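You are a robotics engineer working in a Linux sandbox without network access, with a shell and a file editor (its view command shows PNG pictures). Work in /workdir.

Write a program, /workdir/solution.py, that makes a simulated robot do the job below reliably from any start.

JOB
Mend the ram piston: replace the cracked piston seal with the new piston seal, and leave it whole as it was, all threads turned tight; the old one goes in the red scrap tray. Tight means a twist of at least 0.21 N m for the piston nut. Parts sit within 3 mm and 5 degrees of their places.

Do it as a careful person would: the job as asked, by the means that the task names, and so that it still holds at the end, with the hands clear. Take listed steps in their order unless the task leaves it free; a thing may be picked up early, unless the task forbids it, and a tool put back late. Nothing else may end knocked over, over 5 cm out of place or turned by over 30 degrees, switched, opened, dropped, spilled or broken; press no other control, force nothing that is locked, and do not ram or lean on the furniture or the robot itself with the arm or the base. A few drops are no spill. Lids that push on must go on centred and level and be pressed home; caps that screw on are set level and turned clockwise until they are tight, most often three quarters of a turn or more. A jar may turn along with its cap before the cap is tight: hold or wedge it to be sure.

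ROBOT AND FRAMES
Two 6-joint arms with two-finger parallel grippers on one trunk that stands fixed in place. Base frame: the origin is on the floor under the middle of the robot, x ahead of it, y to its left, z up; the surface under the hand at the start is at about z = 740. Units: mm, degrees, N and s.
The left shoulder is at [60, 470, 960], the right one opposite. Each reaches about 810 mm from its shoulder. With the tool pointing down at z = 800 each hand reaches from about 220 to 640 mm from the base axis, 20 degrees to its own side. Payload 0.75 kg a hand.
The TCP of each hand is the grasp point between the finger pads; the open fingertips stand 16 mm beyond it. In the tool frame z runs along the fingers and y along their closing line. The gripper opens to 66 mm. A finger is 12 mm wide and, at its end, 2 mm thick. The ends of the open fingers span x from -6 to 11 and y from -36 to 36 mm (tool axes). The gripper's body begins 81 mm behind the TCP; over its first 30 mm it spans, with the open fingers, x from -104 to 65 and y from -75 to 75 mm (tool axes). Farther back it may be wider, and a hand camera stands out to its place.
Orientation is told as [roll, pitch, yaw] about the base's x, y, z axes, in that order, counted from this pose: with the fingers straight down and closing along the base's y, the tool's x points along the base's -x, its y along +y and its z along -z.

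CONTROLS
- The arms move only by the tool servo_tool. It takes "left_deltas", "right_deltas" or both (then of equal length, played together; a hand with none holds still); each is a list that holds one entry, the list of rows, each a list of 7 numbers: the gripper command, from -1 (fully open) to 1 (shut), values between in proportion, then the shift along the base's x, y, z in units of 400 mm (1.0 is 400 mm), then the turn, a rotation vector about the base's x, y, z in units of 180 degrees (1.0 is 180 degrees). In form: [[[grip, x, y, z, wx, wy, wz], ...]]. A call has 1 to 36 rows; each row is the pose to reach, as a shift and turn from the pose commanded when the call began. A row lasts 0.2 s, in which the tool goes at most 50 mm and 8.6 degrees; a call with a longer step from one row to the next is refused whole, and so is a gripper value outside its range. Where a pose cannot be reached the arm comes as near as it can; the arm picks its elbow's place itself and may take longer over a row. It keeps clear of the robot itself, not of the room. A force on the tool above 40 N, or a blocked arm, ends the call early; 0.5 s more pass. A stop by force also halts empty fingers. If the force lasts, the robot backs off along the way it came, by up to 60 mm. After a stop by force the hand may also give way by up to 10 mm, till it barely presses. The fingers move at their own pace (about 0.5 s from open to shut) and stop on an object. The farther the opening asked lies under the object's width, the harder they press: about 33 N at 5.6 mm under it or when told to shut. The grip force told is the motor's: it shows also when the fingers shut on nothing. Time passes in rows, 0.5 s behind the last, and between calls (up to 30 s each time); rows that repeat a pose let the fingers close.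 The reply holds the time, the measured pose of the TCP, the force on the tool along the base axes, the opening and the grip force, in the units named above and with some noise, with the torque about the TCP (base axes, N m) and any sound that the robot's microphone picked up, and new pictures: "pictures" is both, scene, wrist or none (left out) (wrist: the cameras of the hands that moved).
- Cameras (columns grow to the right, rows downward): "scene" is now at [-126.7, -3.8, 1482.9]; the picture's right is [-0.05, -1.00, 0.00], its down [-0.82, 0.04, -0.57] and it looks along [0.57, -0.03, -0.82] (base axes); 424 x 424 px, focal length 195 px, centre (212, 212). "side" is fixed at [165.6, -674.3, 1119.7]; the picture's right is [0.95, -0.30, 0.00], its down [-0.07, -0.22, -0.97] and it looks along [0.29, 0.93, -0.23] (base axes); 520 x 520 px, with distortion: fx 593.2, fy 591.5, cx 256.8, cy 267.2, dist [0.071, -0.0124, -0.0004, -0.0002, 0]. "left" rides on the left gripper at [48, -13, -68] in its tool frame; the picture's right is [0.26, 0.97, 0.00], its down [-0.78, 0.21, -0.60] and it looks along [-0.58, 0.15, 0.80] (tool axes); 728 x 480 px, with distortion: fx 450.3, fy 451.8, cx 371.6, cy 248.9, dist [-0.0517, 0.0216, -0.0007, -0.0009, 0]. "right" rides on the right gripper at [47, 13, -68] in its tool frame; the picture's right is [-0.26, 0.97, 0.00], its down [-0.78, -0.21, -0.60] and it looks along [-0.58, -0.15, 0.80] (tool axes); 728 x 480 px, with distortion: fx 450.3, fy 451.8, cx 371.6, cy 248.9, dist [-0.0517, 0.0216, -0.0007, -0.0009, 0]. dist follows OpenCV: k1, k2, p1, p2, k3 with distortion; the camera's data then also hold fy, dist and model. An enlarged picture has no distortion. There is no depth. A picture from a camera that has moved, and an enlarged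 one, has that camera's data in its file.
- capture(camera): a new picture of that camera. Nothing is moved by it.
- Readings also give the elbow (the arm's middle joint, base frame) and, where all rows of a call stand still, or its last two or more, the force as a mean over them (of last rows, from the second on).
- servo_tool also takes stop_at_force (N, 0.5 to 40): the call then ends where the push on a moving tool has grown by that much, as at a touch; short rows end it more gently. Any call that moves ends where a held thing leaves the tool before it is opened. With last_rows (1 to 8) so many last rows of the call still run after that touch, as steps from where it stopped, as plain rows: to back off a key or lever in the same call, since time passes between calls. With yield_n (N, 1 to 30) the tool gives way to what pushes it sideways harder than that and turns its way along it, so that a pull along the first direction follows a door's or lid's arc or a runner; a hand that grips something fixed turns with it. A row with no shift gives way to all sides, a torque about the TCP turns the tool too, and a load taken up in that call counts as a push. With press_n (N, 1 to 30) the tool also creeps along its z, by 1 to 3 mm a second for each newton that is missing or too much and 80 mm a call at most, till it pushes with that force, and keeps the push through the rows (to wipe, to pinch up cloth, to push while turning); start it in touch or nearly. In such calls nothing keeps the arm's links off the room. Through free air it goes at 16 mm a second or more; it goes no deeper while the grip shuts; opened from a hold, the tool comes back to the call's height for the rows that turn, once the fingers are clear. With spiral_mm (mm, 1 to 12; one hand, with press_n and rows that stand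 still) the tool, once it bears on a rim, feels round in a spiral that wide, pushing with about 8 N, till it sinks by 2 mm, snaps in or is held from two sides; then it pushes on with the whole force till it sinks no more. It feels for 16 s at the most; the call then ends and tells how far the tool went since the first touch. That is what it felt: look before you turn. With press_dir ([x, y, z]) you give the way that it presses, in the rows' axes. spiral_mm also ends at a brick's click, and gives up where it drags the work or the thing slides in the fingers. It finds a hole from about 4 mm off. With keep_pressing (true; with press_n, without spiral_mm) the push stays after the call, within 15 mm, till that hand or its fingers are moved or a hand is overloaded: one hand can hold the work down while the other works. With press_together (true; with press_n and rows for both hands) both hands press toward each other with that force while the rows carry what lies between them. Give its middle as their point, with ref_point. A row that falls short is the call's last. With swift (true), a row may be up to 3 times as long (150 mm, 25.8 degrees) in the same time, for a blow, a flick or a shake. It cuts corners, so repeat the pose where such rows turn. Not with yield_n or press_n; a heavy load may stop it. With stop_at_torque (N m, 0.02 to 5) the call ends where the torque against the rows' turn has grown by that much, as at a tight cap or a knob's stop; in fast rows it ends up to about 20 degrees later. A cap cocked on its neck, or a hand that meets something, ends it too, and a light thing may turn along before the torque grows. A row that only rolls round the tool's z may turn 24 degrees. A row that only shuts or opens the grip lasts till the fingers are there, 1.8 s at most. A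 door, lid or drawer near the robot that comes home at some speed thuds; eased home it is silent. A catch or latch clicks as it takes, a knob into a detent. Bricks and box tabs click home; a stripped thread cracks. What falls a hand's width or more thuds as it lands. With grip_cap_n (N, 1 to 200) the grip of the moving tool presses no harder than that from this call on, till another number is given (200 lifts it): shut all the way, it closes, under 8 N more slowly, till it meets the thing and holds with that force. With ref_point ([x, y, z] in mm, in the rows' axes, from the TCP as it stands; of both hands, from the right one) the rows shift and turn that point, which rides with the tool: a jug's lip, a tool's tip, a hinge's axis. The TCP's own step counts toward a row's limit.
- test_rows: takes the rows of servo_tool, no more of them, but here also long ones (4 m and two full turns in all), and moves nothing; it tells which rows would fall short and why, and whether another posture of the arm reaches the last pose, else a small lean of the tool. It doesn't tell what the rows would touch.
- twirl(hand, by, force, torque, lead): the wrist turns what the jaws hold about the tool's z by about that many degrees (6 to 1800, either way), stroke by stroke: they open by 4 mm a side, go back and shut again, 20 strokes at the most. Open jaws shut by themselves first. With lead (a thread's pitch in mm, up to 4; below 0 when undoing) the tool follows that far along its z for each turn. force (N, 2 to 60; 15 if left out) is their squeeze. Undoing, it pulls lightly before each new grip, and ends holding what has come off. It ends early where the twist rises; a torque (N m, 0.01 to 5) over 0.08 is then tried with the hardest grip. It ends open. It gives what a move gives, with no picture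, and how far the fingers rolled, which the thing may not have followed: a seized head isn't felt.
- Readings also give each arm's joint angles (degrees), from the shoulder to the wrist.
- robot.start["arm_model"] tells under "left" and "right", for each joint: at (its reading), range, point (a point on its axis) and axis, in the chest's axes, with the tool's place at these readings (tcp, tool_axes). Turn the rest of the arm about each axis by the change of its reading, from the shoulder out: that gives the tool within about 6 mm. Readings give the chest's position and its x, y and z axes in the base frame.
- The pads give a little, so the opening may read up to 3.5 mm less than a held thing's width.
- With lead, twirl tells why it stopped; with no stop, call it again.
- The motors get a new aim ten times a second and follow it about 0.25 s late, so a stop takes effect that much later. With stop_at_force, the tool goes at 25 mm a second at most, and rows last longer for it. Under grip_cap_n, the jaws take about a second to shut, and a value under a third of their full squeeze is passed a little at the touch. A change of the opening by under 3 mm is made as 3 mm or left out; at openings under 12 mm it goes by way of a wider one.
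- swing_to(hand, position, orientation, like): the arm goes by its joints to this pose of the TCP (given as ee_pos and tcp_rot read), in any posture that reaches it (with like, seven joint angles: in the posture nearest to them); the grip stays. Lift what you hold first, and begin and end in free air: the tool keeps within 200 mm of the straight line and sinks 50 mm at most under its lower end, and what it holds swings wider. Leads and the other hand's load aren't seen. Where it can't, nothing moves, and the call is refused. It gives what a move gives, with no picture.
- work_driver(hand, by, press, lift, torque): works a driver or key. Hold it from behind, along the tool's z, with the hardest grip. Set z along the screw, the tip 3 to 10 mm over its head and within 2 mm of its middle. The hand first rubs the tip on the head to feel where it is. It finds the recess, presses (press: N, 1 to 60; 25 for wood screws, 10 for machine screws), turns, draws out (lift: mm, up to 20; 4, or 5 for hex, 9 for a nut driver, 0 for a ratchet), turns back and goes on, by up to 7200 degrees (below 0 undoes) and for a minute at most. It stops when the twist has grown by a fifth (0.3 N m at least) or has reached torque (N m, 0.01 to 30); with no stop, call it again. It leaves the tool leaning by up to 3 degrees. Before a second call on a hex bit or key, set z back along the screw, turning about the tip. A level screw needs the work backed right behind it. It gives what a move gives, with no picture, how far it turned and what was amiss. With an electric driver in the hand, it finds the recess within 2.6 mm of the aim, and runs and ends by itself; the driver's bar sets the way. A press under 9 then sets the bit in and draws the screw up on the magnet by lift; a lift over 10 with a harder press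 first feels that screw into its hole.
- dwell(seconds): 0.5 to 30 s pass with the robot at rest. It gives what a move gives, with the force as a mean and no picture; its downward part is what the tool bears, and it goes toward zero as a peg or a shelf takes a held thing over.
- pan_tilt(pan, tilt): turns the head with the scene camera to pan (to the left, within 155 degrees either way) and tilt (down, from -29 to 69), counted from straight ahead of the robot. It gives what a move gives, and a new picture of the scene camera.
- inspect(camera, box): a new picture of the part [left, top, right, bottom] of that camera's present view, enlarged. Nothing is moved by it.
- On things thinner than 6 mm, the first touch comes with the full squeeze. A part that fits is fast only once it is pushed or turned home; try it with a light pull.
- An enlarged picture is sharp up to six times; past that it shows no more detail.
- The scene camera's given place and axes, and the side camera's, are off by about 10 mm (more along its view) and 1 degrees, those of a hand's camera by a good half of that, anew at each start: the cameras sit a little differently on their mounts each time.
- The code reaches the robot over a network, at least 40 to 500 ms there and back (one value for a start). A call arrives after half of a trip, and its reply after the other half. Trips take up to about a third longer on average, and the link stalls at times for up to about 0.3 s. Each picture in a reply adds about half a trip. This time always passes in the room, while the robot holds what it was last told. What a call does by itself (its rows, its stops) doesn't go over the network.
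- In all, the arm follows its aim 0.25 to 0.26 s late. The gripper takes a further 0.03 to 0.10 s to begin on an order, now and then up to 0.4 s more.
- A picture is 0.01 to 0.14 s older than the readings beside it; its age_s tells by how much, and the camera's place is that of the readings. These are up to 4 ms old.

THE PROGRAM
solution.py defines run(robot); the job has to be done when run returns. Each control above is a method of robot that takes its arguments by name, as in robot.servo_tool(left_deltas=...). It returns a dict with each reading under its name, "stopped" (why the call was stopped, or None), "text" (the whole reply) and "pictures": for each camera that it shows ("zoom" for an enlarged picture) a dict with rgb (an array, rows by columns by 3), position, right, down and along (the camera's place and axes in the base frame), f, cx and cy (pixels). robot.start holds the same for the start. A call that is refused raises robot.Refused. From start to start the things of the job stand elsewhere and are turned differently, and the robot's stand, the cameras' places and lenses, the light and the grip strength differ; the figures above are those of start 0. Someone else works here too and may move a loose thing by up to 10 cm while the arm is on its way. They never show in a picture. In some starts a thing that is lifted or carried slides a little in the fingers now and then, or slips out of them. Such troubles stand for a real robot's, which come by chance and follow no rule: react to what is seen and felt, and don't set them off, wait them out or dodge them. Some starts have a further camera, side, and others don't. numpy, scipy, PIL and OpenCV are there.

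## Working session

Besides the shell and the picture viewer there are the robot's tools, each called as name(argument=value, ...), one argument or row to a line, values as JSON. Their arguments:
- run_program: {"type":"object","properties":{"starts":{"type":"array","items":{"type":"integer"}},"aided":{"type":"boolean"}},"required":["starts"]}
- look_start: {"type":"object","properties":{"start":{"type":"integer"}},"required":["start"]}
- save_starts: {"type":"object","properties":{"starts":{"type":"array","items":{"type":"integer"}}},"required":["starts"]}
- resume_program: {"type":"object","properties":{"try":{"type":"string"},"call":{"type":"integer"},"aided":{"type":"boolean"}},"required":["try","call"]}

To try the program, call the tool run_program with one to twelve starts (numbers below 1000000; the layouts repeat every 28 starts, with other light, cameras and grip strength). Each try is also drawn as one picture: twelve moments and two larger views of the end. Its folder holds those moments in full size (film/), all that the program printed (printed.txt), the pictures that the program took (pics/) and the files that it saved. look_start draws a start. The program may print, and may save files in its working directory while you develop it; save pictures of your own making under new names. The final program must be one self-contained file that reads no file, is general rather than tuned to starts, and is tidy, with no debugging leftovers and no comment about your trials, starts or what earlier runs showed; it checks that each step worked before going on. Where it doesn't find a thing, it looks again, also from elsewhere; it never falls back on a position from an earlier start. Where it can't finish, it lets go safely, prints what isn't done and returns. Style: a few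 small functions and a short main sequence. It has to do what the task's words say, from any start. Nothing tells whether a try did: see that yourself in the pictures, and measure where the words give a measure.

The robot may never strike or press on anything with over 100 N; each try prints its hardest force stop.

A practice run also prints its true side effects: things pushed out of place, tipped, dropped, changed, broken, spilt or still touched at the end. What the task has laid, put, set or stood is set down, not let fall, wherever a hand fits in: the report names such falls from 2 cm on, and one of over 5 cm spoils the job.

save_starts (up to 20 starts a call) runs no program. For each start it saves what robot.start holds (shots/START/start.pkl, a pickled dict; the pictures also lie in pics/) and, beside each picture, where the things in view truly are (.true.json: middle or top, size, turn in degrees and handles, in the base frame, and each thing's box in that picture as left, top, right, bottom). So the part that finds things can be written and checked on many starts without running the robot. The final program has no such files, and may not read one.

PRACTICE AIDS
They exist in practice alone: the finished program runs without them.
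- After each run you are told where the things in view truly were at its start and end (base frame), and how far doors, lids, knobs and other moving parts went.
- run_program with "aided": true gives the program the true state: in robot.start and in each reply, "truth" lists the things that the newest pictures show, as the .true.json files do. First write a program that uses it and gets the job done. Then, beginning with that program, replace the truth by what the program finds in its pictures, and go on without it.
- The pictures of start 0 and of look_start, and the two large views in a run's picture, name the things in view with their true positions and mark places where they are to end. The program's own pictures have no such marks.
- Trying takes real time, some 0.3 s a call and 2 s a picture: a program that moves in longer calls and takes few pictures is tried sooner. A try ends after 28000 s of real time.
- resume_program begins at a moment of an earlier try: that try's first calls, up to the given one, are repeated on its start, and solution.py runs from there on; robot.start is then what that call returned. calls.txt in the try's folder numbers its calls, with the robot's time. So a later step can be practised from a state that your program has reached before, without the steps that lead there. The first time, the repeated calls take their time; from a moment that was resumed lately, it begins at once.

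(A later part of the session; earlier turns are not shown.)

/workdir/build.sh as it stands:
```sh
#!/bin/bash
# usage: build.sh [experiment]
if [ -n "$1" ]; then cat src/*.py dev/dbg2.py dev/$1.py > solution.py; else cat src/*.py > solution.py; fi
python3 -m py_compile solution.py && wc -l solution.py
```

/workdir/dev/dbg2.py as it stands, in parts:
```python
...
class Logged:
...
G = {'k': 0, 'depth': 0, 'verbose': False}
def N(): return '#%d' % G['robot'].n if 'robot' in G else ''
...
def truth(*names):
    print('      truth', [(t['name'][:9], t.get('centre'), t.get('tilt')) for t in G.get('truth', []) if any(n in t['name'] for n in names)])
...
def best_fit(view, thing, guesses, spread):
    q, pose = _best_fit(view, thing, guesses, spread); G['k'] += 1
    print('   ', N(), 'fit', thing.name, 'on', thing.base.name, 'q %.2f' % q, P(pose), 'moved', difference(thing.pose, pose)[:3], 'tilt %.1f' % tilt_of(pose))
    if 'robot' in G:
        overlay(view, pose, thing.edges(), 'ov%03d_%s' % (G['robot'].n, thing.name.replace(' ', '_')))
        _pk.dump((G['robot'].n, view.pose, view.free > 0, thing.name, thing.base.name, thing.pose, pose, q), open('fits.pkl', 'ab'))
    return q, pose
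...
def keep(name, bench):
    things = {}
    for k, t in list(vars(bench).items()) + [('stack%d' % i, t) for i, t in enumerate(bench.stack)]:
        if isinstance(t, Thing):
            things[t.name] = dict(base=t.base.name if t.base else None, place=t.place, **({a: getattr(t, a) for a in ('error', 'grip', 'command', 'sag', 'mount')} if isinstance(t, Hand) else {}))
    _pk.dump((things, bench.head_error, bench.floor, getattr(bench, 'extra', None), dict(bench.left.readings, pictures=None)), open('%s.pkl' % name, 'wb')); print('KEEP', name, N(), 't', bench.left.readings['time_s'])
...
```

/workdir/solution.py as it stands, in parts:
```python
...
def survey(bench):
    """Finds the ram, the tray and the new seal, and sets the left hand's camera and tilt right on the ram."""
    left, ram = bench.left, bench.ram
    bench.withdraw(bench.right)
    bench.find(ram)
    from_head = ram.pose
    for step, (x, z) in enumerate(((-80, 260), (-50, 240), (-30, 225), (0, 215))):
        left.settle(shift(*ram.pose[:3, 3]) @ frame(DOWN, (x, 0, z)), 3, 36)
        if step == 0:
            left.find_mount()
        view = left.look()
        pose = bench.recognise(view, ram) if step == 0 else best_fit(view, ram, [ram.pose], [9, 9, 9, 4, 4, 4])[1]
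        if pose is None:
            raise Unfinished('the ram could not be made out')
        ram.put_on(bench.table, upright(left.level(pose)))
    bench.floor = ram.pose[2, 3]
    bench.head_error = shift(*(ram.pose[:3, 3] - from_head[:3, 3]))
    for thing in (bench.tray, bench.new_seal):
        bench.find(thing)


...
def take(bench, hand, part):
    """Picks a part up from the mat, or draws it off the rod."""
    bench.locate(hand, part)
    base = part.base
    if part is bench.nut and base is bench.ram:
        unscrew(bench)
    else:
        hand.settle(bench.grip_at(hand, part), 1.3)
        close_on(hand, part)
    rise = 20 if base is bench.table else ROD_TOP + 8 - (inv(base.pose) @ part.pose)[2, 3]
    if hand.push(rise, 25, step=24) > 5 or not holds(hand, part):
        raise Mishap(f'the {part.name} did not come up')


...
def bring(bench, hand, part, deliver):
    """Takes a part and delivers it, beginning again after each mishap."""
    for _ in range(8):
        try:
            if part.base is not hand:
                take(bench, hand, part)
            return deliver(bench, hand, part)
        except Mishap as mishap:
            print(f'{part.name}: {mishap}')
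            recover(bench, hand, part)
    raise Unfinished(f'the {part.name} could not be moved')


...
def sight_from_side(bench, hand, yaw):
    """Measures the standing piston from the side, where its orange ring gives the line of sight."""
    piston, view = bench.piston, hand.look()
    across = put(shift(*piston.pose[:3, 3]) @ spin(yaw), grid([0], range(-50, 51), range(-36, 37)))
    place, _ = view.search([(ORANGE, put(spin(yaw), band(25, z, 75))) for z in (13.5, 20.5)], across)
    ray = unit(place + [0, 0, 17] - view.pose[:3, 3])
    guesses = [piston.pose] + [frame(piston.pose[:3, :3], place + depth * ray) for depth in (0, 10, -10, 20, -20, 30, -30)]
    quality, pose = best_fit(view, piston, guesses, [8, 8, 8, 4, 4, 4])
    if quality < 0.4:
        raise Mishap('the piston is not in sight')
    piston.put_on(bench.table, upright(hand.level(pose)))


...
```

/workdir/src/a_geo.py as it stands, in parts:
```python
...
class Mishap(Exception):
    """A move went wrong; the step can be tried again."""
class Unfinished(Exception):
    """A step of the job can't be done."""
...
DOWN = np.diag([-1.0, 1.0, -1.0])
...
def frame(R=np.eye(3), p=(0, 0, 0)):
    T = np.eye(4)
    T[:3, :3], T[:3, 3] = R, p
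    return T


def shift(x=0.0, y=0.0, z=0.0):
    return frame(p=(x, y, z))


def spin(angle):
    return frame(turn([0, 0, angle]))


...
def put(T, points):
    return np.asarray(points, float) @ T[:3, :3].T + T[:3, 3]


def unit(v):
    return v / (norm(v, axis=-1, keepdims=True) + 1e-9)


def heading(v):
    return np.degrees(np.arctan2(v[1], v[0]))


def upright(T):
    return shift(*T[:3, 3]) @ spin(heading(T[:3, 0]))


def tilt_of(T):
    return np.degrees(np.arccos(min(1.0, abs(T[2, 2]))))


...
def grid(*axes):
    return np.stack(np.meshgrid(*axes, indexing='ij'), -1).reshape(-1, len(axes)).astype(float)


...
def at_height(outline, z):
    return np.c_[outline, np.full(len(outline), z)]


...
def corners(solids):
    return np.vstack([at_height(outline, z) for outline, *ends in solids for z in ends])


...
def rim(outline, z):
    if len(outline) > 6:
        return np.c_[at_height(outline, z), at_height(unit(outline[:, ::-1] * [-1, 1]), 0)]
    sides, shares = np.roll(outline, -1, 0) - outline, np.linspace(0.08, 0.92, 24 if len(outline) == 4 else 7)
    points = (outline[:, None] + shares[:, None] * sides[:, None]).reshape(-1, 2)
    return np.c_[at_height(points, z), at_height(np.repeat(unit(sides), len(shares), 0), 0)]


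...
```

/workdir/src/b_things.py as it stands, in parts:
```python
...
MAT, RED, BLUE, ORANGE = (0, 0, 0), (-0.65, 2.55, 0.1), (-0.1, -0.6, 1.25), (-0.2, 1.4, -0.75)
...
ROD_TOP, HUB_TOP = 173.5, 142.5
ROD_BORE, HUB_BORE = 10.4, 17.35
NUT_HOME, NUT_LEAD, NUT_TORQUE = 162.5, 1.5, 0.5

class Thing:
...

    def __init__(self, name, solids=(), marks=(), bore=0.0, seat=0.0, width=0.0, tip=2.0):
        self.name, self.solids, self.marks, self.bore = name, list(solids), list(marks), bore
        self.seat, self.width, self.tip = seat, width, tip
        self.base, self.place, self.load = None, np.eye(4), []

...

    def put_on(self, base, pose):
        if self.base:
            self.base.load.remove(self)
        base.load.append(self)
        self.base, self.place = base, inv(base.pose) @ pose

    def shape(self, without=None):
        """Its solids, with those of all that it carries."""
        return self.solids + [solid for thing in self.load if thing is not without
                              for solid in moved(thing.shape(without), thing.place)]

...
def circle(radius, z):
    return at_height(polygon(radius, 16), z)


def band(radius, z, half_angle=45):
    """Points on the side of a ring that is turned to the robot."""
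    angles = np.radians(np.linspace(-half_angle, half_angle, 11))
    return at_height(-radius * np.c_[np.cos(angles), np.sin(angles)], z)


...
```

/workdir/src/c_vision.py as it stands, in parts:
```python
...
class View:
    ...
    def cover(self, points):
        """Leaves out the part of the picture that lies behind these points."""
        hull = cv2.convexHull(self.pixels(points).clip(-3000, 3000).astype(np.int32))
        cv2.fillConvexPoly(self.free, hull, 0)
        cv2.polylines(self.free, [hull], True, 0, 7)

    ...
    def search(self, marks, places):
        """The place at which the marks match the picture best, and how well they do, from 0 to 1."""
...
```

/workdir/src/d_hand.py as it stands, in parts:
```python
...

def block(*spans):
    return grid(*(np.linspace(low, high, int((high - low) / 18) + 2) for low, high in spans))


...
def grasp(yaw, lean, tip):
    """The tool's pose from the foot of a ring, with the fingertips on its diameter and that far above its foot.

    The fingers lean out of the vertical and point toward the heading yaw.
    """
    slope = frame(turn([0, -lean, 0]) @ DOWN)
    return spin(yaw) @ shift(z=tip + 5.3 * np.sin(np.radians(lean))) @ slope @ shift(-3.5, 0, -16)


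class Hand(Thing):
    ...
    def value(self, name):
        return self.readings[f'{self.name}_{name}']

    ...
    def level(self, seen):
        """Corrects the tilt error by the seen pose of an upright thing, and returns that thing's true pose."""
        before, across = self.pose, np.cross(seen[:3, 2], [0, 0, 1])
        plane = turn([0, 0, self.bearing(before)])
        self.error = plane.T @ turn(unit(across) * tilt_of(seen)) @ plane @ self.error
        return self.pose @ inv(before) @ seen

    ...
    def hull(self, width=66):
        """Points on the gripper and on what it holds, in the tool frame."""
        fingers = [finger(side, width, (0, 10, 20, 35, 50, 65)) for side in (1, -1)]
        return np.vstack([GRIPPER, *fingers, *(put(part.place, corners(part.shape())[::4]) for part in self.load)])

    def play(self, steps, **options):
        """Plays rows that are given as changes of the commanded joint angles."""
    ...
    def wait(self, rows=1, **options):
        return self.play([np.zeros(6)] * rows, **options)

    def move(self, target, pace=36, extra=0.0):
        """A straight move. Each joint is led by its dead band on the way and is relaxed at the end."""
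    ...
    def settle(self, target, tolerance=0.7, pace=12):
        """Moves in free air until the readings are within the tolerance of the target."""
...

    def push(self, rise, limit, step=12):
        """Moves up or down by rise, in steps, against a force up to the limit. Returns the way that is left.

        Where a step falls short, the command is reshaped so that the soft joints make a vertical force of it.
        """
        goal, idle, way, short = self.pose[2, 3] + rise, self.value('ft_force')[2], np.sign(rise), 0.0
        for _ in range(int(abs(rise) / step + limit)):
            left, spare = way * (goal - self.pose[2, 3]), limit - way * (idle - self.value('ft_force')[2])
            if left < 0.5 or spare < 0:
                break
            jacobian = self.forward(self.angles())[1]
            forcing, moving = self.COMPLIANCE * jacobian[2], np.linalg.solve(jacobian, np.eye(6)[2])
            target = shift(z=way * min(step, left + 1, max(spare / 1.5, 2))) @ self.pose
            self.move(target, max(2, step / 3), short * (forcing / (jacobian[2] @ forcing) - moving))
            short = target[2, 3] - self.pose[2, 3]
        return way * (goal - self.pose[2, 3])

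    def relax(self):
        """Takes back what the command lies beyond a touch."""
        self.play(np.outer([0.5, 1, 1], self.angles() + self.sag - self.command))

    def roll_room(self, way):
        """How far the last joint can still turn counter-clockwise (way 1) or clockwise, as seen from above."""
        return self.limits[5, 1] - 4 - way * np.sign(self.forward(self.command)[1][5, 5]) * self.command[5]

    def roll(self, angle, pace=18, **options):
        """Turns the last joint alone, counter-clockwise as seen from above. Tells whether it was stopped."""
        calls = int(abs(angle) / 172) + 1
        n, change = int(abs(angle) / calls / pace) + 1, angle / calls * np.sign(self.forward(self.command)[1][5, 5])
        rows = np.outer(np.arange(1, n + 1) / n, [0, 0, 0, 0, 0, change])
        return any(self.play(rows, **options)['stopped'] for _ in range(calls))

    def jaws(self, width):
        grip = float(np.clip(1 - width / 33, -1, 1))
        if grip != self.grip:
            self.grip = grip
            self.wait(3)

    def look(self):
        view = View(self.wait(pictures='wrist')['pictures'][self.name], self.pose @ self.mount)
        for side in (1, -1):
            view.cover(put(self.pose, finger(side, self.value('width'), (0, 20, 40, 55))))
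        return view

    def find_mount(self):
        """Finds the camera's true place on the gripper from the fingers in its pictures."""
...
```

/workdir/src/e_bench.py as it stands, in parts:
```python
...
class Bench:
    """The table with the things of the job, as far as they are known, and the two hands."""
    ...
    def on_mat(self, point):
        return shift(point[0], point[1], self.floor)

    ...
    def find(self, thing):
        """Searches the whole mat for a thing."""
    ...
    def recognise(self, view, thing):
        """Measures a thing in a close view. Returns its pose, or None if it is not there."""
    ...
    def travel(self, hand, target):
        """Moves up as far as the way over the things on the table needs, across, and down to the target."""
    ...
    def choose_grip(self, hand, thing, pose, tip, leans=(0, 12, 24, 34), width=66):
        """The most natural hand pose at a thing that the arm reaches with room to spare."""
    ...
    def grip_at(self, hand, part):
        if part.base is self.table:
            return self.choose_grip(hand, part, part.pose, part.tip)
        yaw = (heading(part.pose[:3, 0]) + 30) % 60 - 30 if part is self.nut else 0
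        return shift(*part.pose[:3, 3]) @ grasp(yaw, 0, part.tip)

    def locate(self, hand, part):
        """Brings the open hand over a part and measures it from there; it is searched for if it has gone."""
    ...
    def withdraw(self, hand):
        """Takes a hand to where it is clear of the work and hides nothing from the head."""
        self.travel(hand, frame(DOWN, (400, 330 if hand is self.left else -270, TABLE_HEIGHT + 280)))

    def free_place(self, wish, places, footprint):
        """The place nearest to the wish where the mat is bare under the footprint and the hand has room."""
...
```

```bash
cd /workdir && python3 - <<'E'
import re
s=open('src/d_hand.py').read()
s=s.replace('''def block(*spans):''','''PAD_MIDDLE = 3.5


def block(*spans):''')
s=s.replace("@ slope @ shift(-3.5, 0, -16)","@ slope @ shift(-PAD_MIDDLE, 0, -16)")
s=s.replace('''    def push(self, rise, limit, step=12):
        """Moves up or down by rise, in steps, against a force up to the limit. Returns the way that is left.

        Where a step falls short, the command is reshaped so that the soft joints make a vertical force of it.
        """''','''    def push(self, rise, limit, step=12, rock=0):
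        """Moves up or down by rise, in steps, against a force up to the limit. Returns the way that is left.

        Where a step falls short, the command is reshaped so that the soft joints make a vertical force of it,
        and the last joint rocks by that many degrees to free a ring that has cocked.
        """''')
s=s.replace('''            short = target[2, 3] - self.pose[2, 3]
''','''            if rock and way * (target[2, 3] - self.pose[2, 3]) > 1.5:
                self.play(np.outer([1, 1, -1, -1, 0], [0, 0, 0, 0, 0, rock]))
            short = target[2, 3] - self.pose[2, 3]
''')
s=s.replace('''    def jaws(self, width):''','''    def unwind(self):
        self.roll((self.roll_room(1) - self.roll_room(-1)) / 2)

    def jaws(self, width):''')
open('src/d_hand.py','w').write(s)
s=open('src/b_things.py').read()
s=s.replace("seat=0.0, width=0.0, tip=2.0)","seat=0.0, width=0.0, tip=3.5)")
s=s.replace("NUT_HOME, NUT_LEAD, NUT_TORQUE = 162.5, 1.5, 0.5","NUT_HOME, NUT_TORQUE = 162.5, 0.5")
s=s.replace('''    def put_on(self, base, pose):''','''    def height_over(self, other):
        return self.pose[2, 3] - other.pose[2, 3]

    def put_on(self, base, pose):''')
open('src/b_things.py','w').write(s)
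E
cat > src/f_job.py <<'E'

# ---------------------------------------------------------------- handling parts

def holds(hand, part):
    return hand.grip > 0.9 and abs(hand.value('width') - part.width + 0.5) < 3


def close_on(hand, part):
    hand.jaws(0)
    if not holds(hand, part):
        raise Mishap('the jaws missed it')
    part.put_on(hand, part.pose)


def let_go(hand, part, base, width=66):
    hand.relax()
    part.put_on(base, upright(part.pose))
    hand.jaws(width)


def held_at(part, pose):
    """The hand's pose, facing ahead, that has the held part upright at the place of pose."""
    grip = inv(part.place)
    return shift(*pose[:3, 3]) @ spin(90 - heading(grip[:3, 1])) @ grip


def take(bench, hand, part):
    """Picks a part up from the mat, or draws it off the rod."""
    bench.locate(hand, part)
    on_rod = part.base is bench.ram
    if on_rod and part is bench.nut:
        unscrew(bench, hand, part)
    else:
        hand.settle(bench.grip_at(hand, part), 1.0)
        close_on(hand, part)
    rise = ROD_TOP + 10 - part.height_over(bench.ram) if on_rod else 20
    if hand.push(rise, 25, step=24, rock=5 * on_rod) > 5 or not holds(hand, part):
        raise Mishap('it did not come up')


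def recover(bench, hand, part):
    """After a mishap: keeps a part that is held in free air, else lets go and notes where it has most likely got to."""
    if part.base is not hand:
        return hand.jaws(66)
    post = next((post for post in (bench.piston, bench.ram) if post is not part and post.base is bench.table
                 and norm(post.pose[:2, 3] - part.pose[:2, 3]) < 15), None)
    if holds(hand, part):
        hand.relax()
        if post is None or part.height_over(post) > post.solids[-1][2]:
            return
        hand.push(part.seat - post.seat - part.height_over(post), 8, rock=5)
    let_go(hand, part, post or bench.table)
    part.put_on(part.base, post.pose @ shift(z=part.seat - post.seat) if post else bench.on_mat(part.pose[:3, 3]))


def persist(bench, hand, part, step):
    """Does a step with a part, beginning again after each mishap."""
    for attempt in range(8):
        try:
            if attempt:
                recover(bench, hand, part)
            return step(bench, hand, part)
        except Mishap as mishap:
            print(f'{part.name}: {mishap}; trying again')
    raise Unfinished(f'the {part.name} could not be moved')


def bring(bench, part, deliver):
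    """Takes a part with the left hand and delivers it."""
    def step(bench, hand, part):
        if part.base is not hand:
            take(bench, hand, part)
        deliver(bench, hand, part)

    persist(bench, bench.left, part, step)


def set_down(bench, hand, part, place):
    bench.travel(hand, shift(z=22) @ held_at(part, place))
    hand.push(place[2, 3] - 14 - part.pose[2, 3], 7, step=14)
    let_go(hand, part, bench.table)
    part.put_on(bench.table, bench.on_mat(part.pose[:3, 3]) @ spin(heading(part.pose[:3, 0])))


def lay_aside(bench, hand, part):
    """Lays a part on the mat near the ram, leaving room for the work with both hands."""
    places = grid(range(290, 501, 10), range(0, 571, 10), [bench.floor])
    footprint = grid(range(-24, 41, 8), range(-56, 57, 8), [0])
    set_down(bench, hand, part, bench.free_place(bench.ram.pose[:3, 3], places[~in_the_way(places)], footprint))


# ---------------------------------------------------------------- the nut

def grip_nut(bench, hand, nut, way):
    """Takes the nut on the rod by the flats that leave most room to turn it counter-clockwise (way 1) or clockwise."""
    hand.jaws(50)
    room, askew = hand.roll_room(-way), heading(nut.pose[:3, 0]) - heading(hand.pose[:3, 0])
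    hand.roll(-way * (room - (room + way * askew) % 60))
    yaw = heading(nut.pose[:3, 0]) + 60 * round((heading(-hand.pose[:3, 0]) - heading(nut.pose[:3, 0])) / 60)
    centre = shift(*bench.ram.pose[:2, 3], nut.pose[2, 3])
    nut.put_on(bench.ram, centre @ spin(yaw))
    hand.settle(centre @ grasp(yaw, 0, nut.tip) @ shift(PAD_MIDDLE), 1.0)
    close_on(hand, nut)


def unscrew(bench, hand, nut):
    """Turns the nut, stroke by stroke, till a light pull lifts it."""
    for _ in range(12):
        grip_nut(bench, hand, nut, 1)
        hand.roll(hand.roll_room(1) - 6)
        if hand.push(10, 8) < 5:
            return
        let_go(hand, nut, bench.ram, 50)
    raise Unfinished('the piston nut does not come off')


def turn_until(hand, torque, idle):
    """One clockwise stroke, in small steps where the twist rises. Tells whether the twist has reached the torque."""
    slow_steps, width = 0, hand.value('width')
    while hand.roll_room(-1) > 3:
        if slow_steps:
            slow_steps -= 1
            hand.roll(-3)
        elif hand.roll(-min(hand.roll_room(-1), 120), 10, stop_at_torque=0.2):
            slow_steps = 5
        twist_now = hand.value('torque')[2] - idle
        if twist_now > torque or (twist_now > 0.6 * torque and hand.value('width') > width + 0.9):
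            return True
        if twist_now > 0.2:
            slow_steps = 3
    return False


def screw_on(bench, hand, nut):
    """Sets the nut on the rod, turns it tight and checks that it has come down on the washer."""
    mount(bench, hand, nut)
    hand.roll(-20)
    idle = hand.value('torque')[2]
    for _ in range(10):
        grip_nut(bench, hand, nut, -1)
        hand.push(-4, 4)
        tight = turn_until(hand, NUT_TORQUE, idle)
        let_go(hand, nut, bench.ram, 50)
        if tight:
            break
    hand.jaws(66)
    hand.unwind()
    bench.locate(hand, nut)
    if not tight or nut.base is not bench.ram or nut.height_over(bench.ram) > NUT_HOME + 2.5:
        raise Mishap('it has not come down tight')


# ---------------------------------------------------------------- the cracked seal

STANDS = grid(range(300, 341, 10), range(-30, 61, 10))


def in_the_way(places):
    """Which places the two hands need when they work on the standing piston."""
    return (places[..., 0] < 430) & (places[..., 1] < 215)


def stand_between_hands(bench, hand, part):
    footprint = grid(range(-24, 41, 8), range(-128, 129, 8), [0])
    set_down(bench, hand, part, bench.free_place(np.array([310, 20]), at_height(STANDS, bench.floor), footprint))


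def sight_from_side(bench, hand, yaw):
    """Measures the standing piston from the side, where its orange ring gives the line of sight."""
    piston, view = bench.piston, hand.look()
    across = put(shift(*piston.pose[:3, 3]) @ spin(yaw), grid([0], range(-50, 51), range(-36, 37)))
    place, _ = view.search([(ORANGE, put(spin(yaw), band(25, z, 75))) for z in (13.5, 20.5)], across)
    ray = unit(place + [0, 0, 17] - view.pose[:3, 3])
    guesses = [piston.pose] + [frame(piston.pose[:3, :3], place + depth * ray) for depth in (0, 10, -10, 20, -20, 30, -30)]
    quality, pose = best_fit(view, piston, guesses, [8, 8, 8, 4, 4, 4])
    if quality < 0.4:
        raise Mishap('the piston is not in sight')
    piston.put_on(bench.table, upright(hand.level(pose)))
    view.pose = hand.pose @ hand.mount
    return view


def reach_in(bench, hand, yaw, lean, part, tip, past):
    """Brings a leaning hand from the side to a part of the standing piston, looking at it on the way."""
    piston, seal = bench.piston, bench.old_seal

    def target(back):
        lift = part.height_over(piston) + back * 0.35
        return shift(*piston.pose[:3, 3]) @ spin(yaw) @ shift(past - back, 0, lift) @ grasp(0, lean, tip)

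    bench.travel(hand, target(80))
    for back in (80, 30, 6):
        hand.settle(target(back), 1.2 + back / 20)
        view = sight_from_side(bench, hand, yaw)
        if back == 30:
            pose = bench.recognise(view, seal)
            if pose is not None:
                seal.put_on(piston, piston.pose @ shift(z=max(pose[2, 3] - piston.pose[2, 3], seal.seat - piston.seat)))
    hand.settle(target(0), 1.0)


def back_out(hand):
    if tilt_of(hand.pose) > 30:
        hand.move(shift(*-70 * unit(hand.pose[:2, 2]), 30) @ hand.pose, 20)


def draw_seal(bench):
    """The left hand holds the piston down by its foot while the right one rocks the seal off the hub."""
    left, right, piston, seal = bench.left, bench.right, bench.piston, bench.old_seal
    stood, error = piston.pose, left.error
    try:
        reach_in(bench, left, -90, 45, piston, 3, 0)
        left.jaws(0)
        if abs(left.value('width') - 48.5) > 3:
            raise Mishap('the piston is not held')
        left.push(-10, 22, 5)
        piston.put_on(bench.table, stood)
        reach_in(bench, right, 90, 53, seal, 1, 2.5)
        close_on(right, seal)
        if right.push(piston.solids[-1][2] + 10 - seal.height_over(piston), 32, 5, rock=5) > 3 or not holds(right, seal):
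            raise Mishap('it did not come off')
    except Mishap:
        recover(bench, right, seal)
        raise
    finally:
        back_out(right)
        left.relax()
        left.jaws(66)
        back_out(left)
        left.error = error
        piston.put_on(bench.table, stood)


def over_tray(bench, hand, height):
    """The hand's pose that has its lowest point, or that of what it holds, this high over the tray's foot."""
    grip = bench.choose_grip(hand, bench.tray, bench.tray.pose, 20, leans=(25,))
    return shift(z=bench.tray.pose[2, 3] + height - put(grip, hand.hull())[:, 2].min()) @ grip


def look_into_tray(bench, hand):
    """Measures the tray from above it; it is searched for if it has gone. Returns the view."""
    for _ in range(4):
        bench.travel(hand, over_tray(bench, hand, 80))
        view = hand.look()
        for part in hand.load:
            view.cover(put(part.pose, corners(part.shape())))
        pose = bench.recognise(view, bench.tray)
        if pose is not None:
            bench.tray.put_on(bench.table, upright(pose))
            return view
        bench.withdraw(hand)
        bench.find(bench.tray)
    raise Unfinished('the scrap tray could not be made out')


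def scrap(bench, hand, seal):
    """Gets the cracked seal from wherever it is into the tray."""
    piston, tray = bench.piston, bench.tray
    if seal.base is piston:
        bench.withdraw(hand)
        if piston.base is bench.table:
            bench.locate(bench.left, piston)
        if piston.base is not bench.table or norm(STANDS - piston.pose[:2, 3], axis=1).min() > 20:
            bring(bench, piston, stand_between_hands)
        draw_seal(bench)
    elif seal.base is not hand:
        if lies_in_tray(bench, hand, seal):
            return
        take(bench, hand, seal)
    look_into_tray(bench, hand)
    hand.settle(over_tray(bench, hand, 45), 2)
    if hand.push(-55, 7, 14) > 30:
        raise Mishap('it has not gone down into the tray')
    let_go(hand, seal, bench.table, 58)
    if not lies_in_tray(bench, hand, seal):
        raise Mishap('it is not in the tray')


def lies_in_tray(bench, hand, seal):
    view = look_into_tray(bench, hand)
    places = put(bench.tray.pose, grid(range(-40, 41, 2), range(-54, 55, 2), [4]))
    place, score = view.search([seal.marks[0], (RED, circle(32, 0))], places)
    if score > 0.3:
        seal.put_on(bench.tray, shift(*place))
    return score > 0.3


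# ---------------------------------------------------------------- building the piston up

def take_aim(bench, hand, part):
    """Measures the held part and the ram under it in one picture. Tells whether the part sits straight in the hand."""
    ram = bench.ram
    bench.travel(hand, held_at(part, ram.pose @ shift(z=ROD_TOP + 18)))
    view = hand.look()
    pose = bench.recognise(view, part)
    if pose is None:
        return False
    part.put_on(hand, pose)
    view.cover(put(pose, corners(part.shape())))
    quality, pose = best_fit(view, ram, [ram.pose], [6, 6, 4, 2, 2, 2])
    if quality > 0.5:
        ram.put_on(bench.table, upright(hand.level(pose)))
    return tilt_of(part.place) < 8


def thread(bench, hand, part):
    """Brings the held part's bore onto the rod or the hub, feeling for it if it bears on the rim."""
    ram, entry = bench.ram, ROD_TOP if part.bore == ROD_BORE else HUB_TOP
    hand.settle(held_at(part, ram.pose @ shift(z=entry + 4)))
    hand.push(-11, 12, 6, rock=5)
    if part.height_over(ram) > entry - 3:
        hand.relax()
        hand.wait(press_n=20, spiral_mm=4)
    if part.height_over(ram) > entry - 3:
        hand.move(shift(z=ROD_TOP + 15 - part.height_over(ram)) @ hand.pose, 12)
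        raise Mishap('its bore has not found the way')


def press_home(bench, hand, seal):
    """Presses the seal down the hub with both fingertips on its face."""
    top = shift(*bench.ram.pose[:2, 3], seal.pose[2, 3] + 12)
    hand.settle(top @ grasp(0, 0, 8), 1.0)
    hand.jaws(40)
    hand.push(seal.seat - 14 - seal.height_over(bench.ram), 30)
    hand.relax()
    hand.move(shift(z=12) @ hand.pose, 12)
    hand.jaws(66)


def mount(bench, hand, part):
    """Puts the held part on the rod, pushes it to its seat and checks that it sits there."""
    ram = bench.ram
    if tilt_of(part.place) > 8 or not take_aim(bench, hand, part):
        lay_aside(bench, hand, part)
        raise Mishap('it sat askew in the fingers')
    thread(bench, hand, part)
    hand.push(part.seat - 3 - part.height_over(ram), 22 if part is bench.new_seal else 12, rock=5)
    let_go(hand, part, ram)
    bench.locate(hand, part)
    for attempt in range(3 * (part is bench.new_seal)):
        if part.base is ram and (attempt == 0 or part.height_over(ram) > part.seat + 1.5):
            press_home(bench, hand, part)
            bench.locate(hand, part)
    if part.base is not ram or part.height_over(ram) > part.seat + 2.5:
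        raise Mishap('it has not reached its seat')
    part.put_on(ram, ram.pose @ shift(z=part.seat) @ spin(heading(part.place[:3, 0])))


# ---------------------------------------------------------------- the job

def survey(bench):
    """Finds the ram, the tray and the new seal, and sets the left hand's camera and tilt right on the ram."""
    left, ram = bench.left, bench.ram
    bench.withdraw(bench.right)
    bench.right.find_mount()
    bench.find(ram)
    from_head = ram.pose
    for step, (x, z) in enumerate(((-80, 260), (-50, 240), (-30, 225), (0, 215))):
        left.settle(shift(*ram.pose[:3, 3]) @ frame(DOWN, (x, 0, z)), 3, 36)
        if step == 0:
            left.find_mount()
        view = left.look()
        pose = bench.recognise(view, ram) if step == 0 else best_fit(view, ram, [ram.pose], [9, 9, 9, 4, 4, 4])[1]
        if pose is None:
            raise Unfinished('the ram could not be made out')
        ram.put_on(bench.table, upright(left.level(pose)))
    bench.floor = ram.pose[2, 3]
    bench.head_error = shift(*(ram.pose[:3, 3] - from_head[:3, 3]))
    for thing in (bench.tray, bench.new_seal):
        bench.find(thing)


def take_apart(bench):
    if in_the_way(bench.new_seal.pose[:3, 3]):
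        bring(bench, bench.new_seal, lay_aside)
    for part in reversed(bench.stack):
        bring(bench, part, lay_aside)


def scrap_old_seal(bench):
    persist(bench, bench.right, bench.old_seal, scrap)
    bench.right.jaws(66)
    bench.withdraw(bench.right)


def build_up(bench):
    for part in [bench.piston, bench.new_seal, *bench.stack[:-1]]:
        bring(bench, part, mount)


def tighten_nut(bench):
    bring(bench, bench.nut, screw_on)


def clear_hands(bench):
    """Sets down what a hand still holds, and takes both hands away from the work."""
    for hand in (bench.right, bench.left):
        try:
            for part in list(hand.load):
                recover(bench, hand, part)
            for part in list(hand.load):
                lay_aside(bench, hand, part)
            hand.jaws(66)
            bench.withdraw(hand)
        except (Mishap, Unfinished, bench.robot.Refused) as trouble:
            print(f'The {hand.name} hand is not clear: {trouble}')


def run(robot):
    bench = Bench(robot)
    steps = [survey, take_apart, scrap_old_seal, build_up, tighten_nut]
    try:
        while steps:
            steps[0](bench)
            steps.pop(0)
    except (Mishap, Unfinished, robot.Refused) as trouble:
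        print(f'Stopped: {trouble}. Not done:', ', '.join(step.__name__.replace('_', ' ') for step in steps))
    clear_hands(bench)
E
cat > dev/full.py <<'E'

_run = run
def _trace(name):
    f = globals()[name]
    def g(bench, *a, **k):
        what = ' '.join(getattr(x, 'name', '') for x in a if isinstance(x, Thing) and not isinstance(x, Hand))
        print('>>', N(), 't %.0f' % bench.left.readings['time_s'], name, what)
        if name in ('bring', 'scrap_old_seal', 'draw_seal', 'mount', 'look_into_tray'):
            keep('k%04d' % G['robot'].n, bench)
        try: return f(bench, *a, **k)
        finally:
            if name in ('mount', 'take_aim', 'screw_on', 'lies_in_tray') and a: truth(a[-1].name.split()[-1])
    g.__name__ = name
    globals()[name] = g
for _n in 'survey take_apart scrap_old_seal build_up tighten_nut clear_hands bring take recover lay_aside stand_between_hands unscrew screw_on draw_seal look_into_tray lies_in_tray take_aim thread press_home mount'.split(): _trace(_n)
def run(robot):
    t = _time.process_time(); _run(Logged(robot)); print('cpu', _time.process_time() - t)
E
./build.sh full
```

```text
1264 solution.py
```

run_program(
  starts=[0],
  aided=true,
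)

```text
start 0: the program ran to its end; ended at 508 s after 291 calls; force stops 0; side effects: rp worn is still touched; picture: runs/024_start0/film.png
truly, at the start (base frame, mm): piston body middle [460.0, 180.0, 854.0], turned -90.0 degrees; guide ring middle [460.0, 180.0, 842.0], turned -90.0 degrees; back-up ring middle [460.0, 180.0, 850.0], turned -90.0 degrees; new piston seal middle [544.0, 334.0, 746.0], turned -79.0 degrees; back-up ring middle [460.0, 180.0, 869.0], turned -90.0 degrees; guide ring middle [460.0, 180.0, 878.0], turned -90.0 degrees; piston end plate middle [460.0, 180.0, 888.0], turned -90.0 degrees; thrust washer middle [460.0, 180.0, 898.0], turned -90.0 degrees; piston nut middle [460.0, 180.0, 909.0], turned -90.0 degrees; cracked piston seal middle [460.0, 180.0, 860.0], turned -90.0 degrees; scrap top [460.0, -105.0, 744.0], turned -90.0 degrees; red scrap tray middle [460.0, -105.0, 757.0], turned -90.0 degrees
truly, at the end (base frame, mm): piston body middle [311.0, 10.0, 769.0], turned -89.0 degrees; guide ring middle [311.0, 10.0, 757.0], turned -90.0 degrees; back-up ring middle [311.0, 10.0, 765.0], turned -91.0 degrees; new piston seal middle [544.0, 334.0, 746.0], turned -79.0 degrees; back-up ring middle [290.0, 212.0, 743.0], turned -105.0 degrees; guide ring middle [377.0, 348.0, 745.0], turned -99.0 degrees; piston end plate middle [460.0, 316.0, 746.0], turned -91.0 degrees; thrust washer middle [457.0, 54.0, 744.0], turned -90.0 degrees; piston nut middle [356.0, 256.0, 747.0], turned -151.0 degrees; cracked piston seal middle [379.0, -85.0, 845.0], turned -127.0 degrees; scrap top [460.0, -105.0, 744.0], turned -90.0 degrees; red scrap tray middle [460.0, -105.0, 757.0], turned -90.0 degrees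; leaflet middle [723.0, 238.0, 873.0], turned -89.0 degrees
.1 -0.5 -0.2] tilt 0.6
    #238 l settle(2) miss [-0.2  1.1  0.2 -0.   0.2 -0.1] [316.5  22.2 769.8] [-35.  -35.3 -84.9] F [0.2, 0.3, -0.8] Tz 0.03 w 65.5
    #239 search [327.3   8.4 746.3] 0.57
    #239 fit piston body on table q 0.72 [316.6   8.9 747.3] [ 0.4  0.  -4. ] moved [0.3 0.5 0. ] tilt 0.4
    #242 l settle(3) miss [ 0.8  0.3  0.3 -0.  -0.1  0.2] [315.8  17.3 767.7] [-35.3 -35.  -85. ] F [0.3, -0.7, -0.5] Tz 0.0 w 65.5
    #243 l jaws(1) 0.0 [317.5  17.1 768.5] [-35.1 -35.4 -84.4] F [2.1, -1.7, 0.8] Tz -0.02 w 48.8
    #252 l push(9) -10.0 -> 8.3 [318.5  14.8 766.8] [-35.1 -35.6 -84.5] F [-0.9, 2.6, 24.8] Tz -0.2 w 48.8
    #254 r settle(1) miss [-1.  -0.6 -0.4 -0.   0.2 -0.1] [312.3 -67.  815.8] [ 41.2 -41.5  83.1] F [-2.1, -0.9, -1.3] Tz -0.03 w 66.0
    #255 search [287.3  20.6 725.8] 0.24
    #255 fit piston body on table q 0.69 [286.7  11.9 729.8] [-0.7 -0.7 -1.9] moved [-24.6  -8.7 -11. ] tilt 0.9
    #256 r settle(1) miss [ 1.1 -1.5  0.5 -0.1 -0.  -0. ] [284.6 -23.8 787.7] [ 41.5 -41.4  82.9] F [-2.2, -2.3, 0.3] Tz 0.02 w 66.0
    #257 search [288.7  12.9 734. ] 0.39
    #257 fit piston body on table q 0.61 [289.2  15.8 733. ] [ 0.  -0.4 -1.8] moved [3.5 2.9 2. ] tilt 0.4
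    #257 fit cracked seal on piston body q 0.67 [289.1  25.6 762. ] [-2.6  1.3 -1.7] moved [0.2 9.9 0. ] tilt 2.9
    #259 r settle(2) miss [-1.3 -0.7  0.5 -0.  -0.   0.7] [290.1   2.3 781.2] [ 41.1 -41.6  82.2] F [2.3, 1.8, -2.6] Tz 0.01 w 66.0
    #260 search [291.8  15.8 734. ] 0.36
    #260 fit piston body on table q 0.62 [291.7  14.5 733.5] [-0.2 -0.7 -1.9] moved [ 2.8 -1.2  0.6] tilt 0.7
    #262 r settle(2) miss [ 0.8  0.  -0.3 -0.   0.3 -0.4] [290.3   6.5 780.5] [ 41.4 -41.5  83.4] F [0.4, -0.3, -1.1] Tz 0.05 w 66.0
    #263 r jaws(1) 0.0 [290.8   6.5 780.6] [ 41.3 -41.5  83.2] F [-0.5, -1.4, 1.4] Tz 0.09 w 49.5
    #282 r push(19) 38.5 -> -12.5 [291.9  15.4 831.6] [ 43.8 -43.8  83.1] F [0.1, 0.8, -1.5] Tz 0.05 w 49.5
    #285 l jaws(1) 66.0 [320.4  14.2 767. ] [-34.9 -35.6 -83.5] F [1.1, -1.1, -1.1] Tz -0.05 w 65.8
>> #286 t 499 look_into_tray 
KEEP k0286 #286 t 498.8
Stopped: row 1 steps farther than a row can; nothing moved. Not done: scrap old seal, build up, tighten nut
>> #287 t 501 clear_hands 
>> #287 t 501 recover cracked seal
The right hand is not clear: row 1 steps farther than a row can; nothing moved
    #289 l settle(1) miss [-0.3 -0.1 -3.3  0.3  0.5 -0.1] [ 400.3  330.1 1023.3] [-0.3 -0.5  0.1] F [-0.9, -0.1, -1.2] Tz -0.05 w 65.8
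cpu 8.632573614
```

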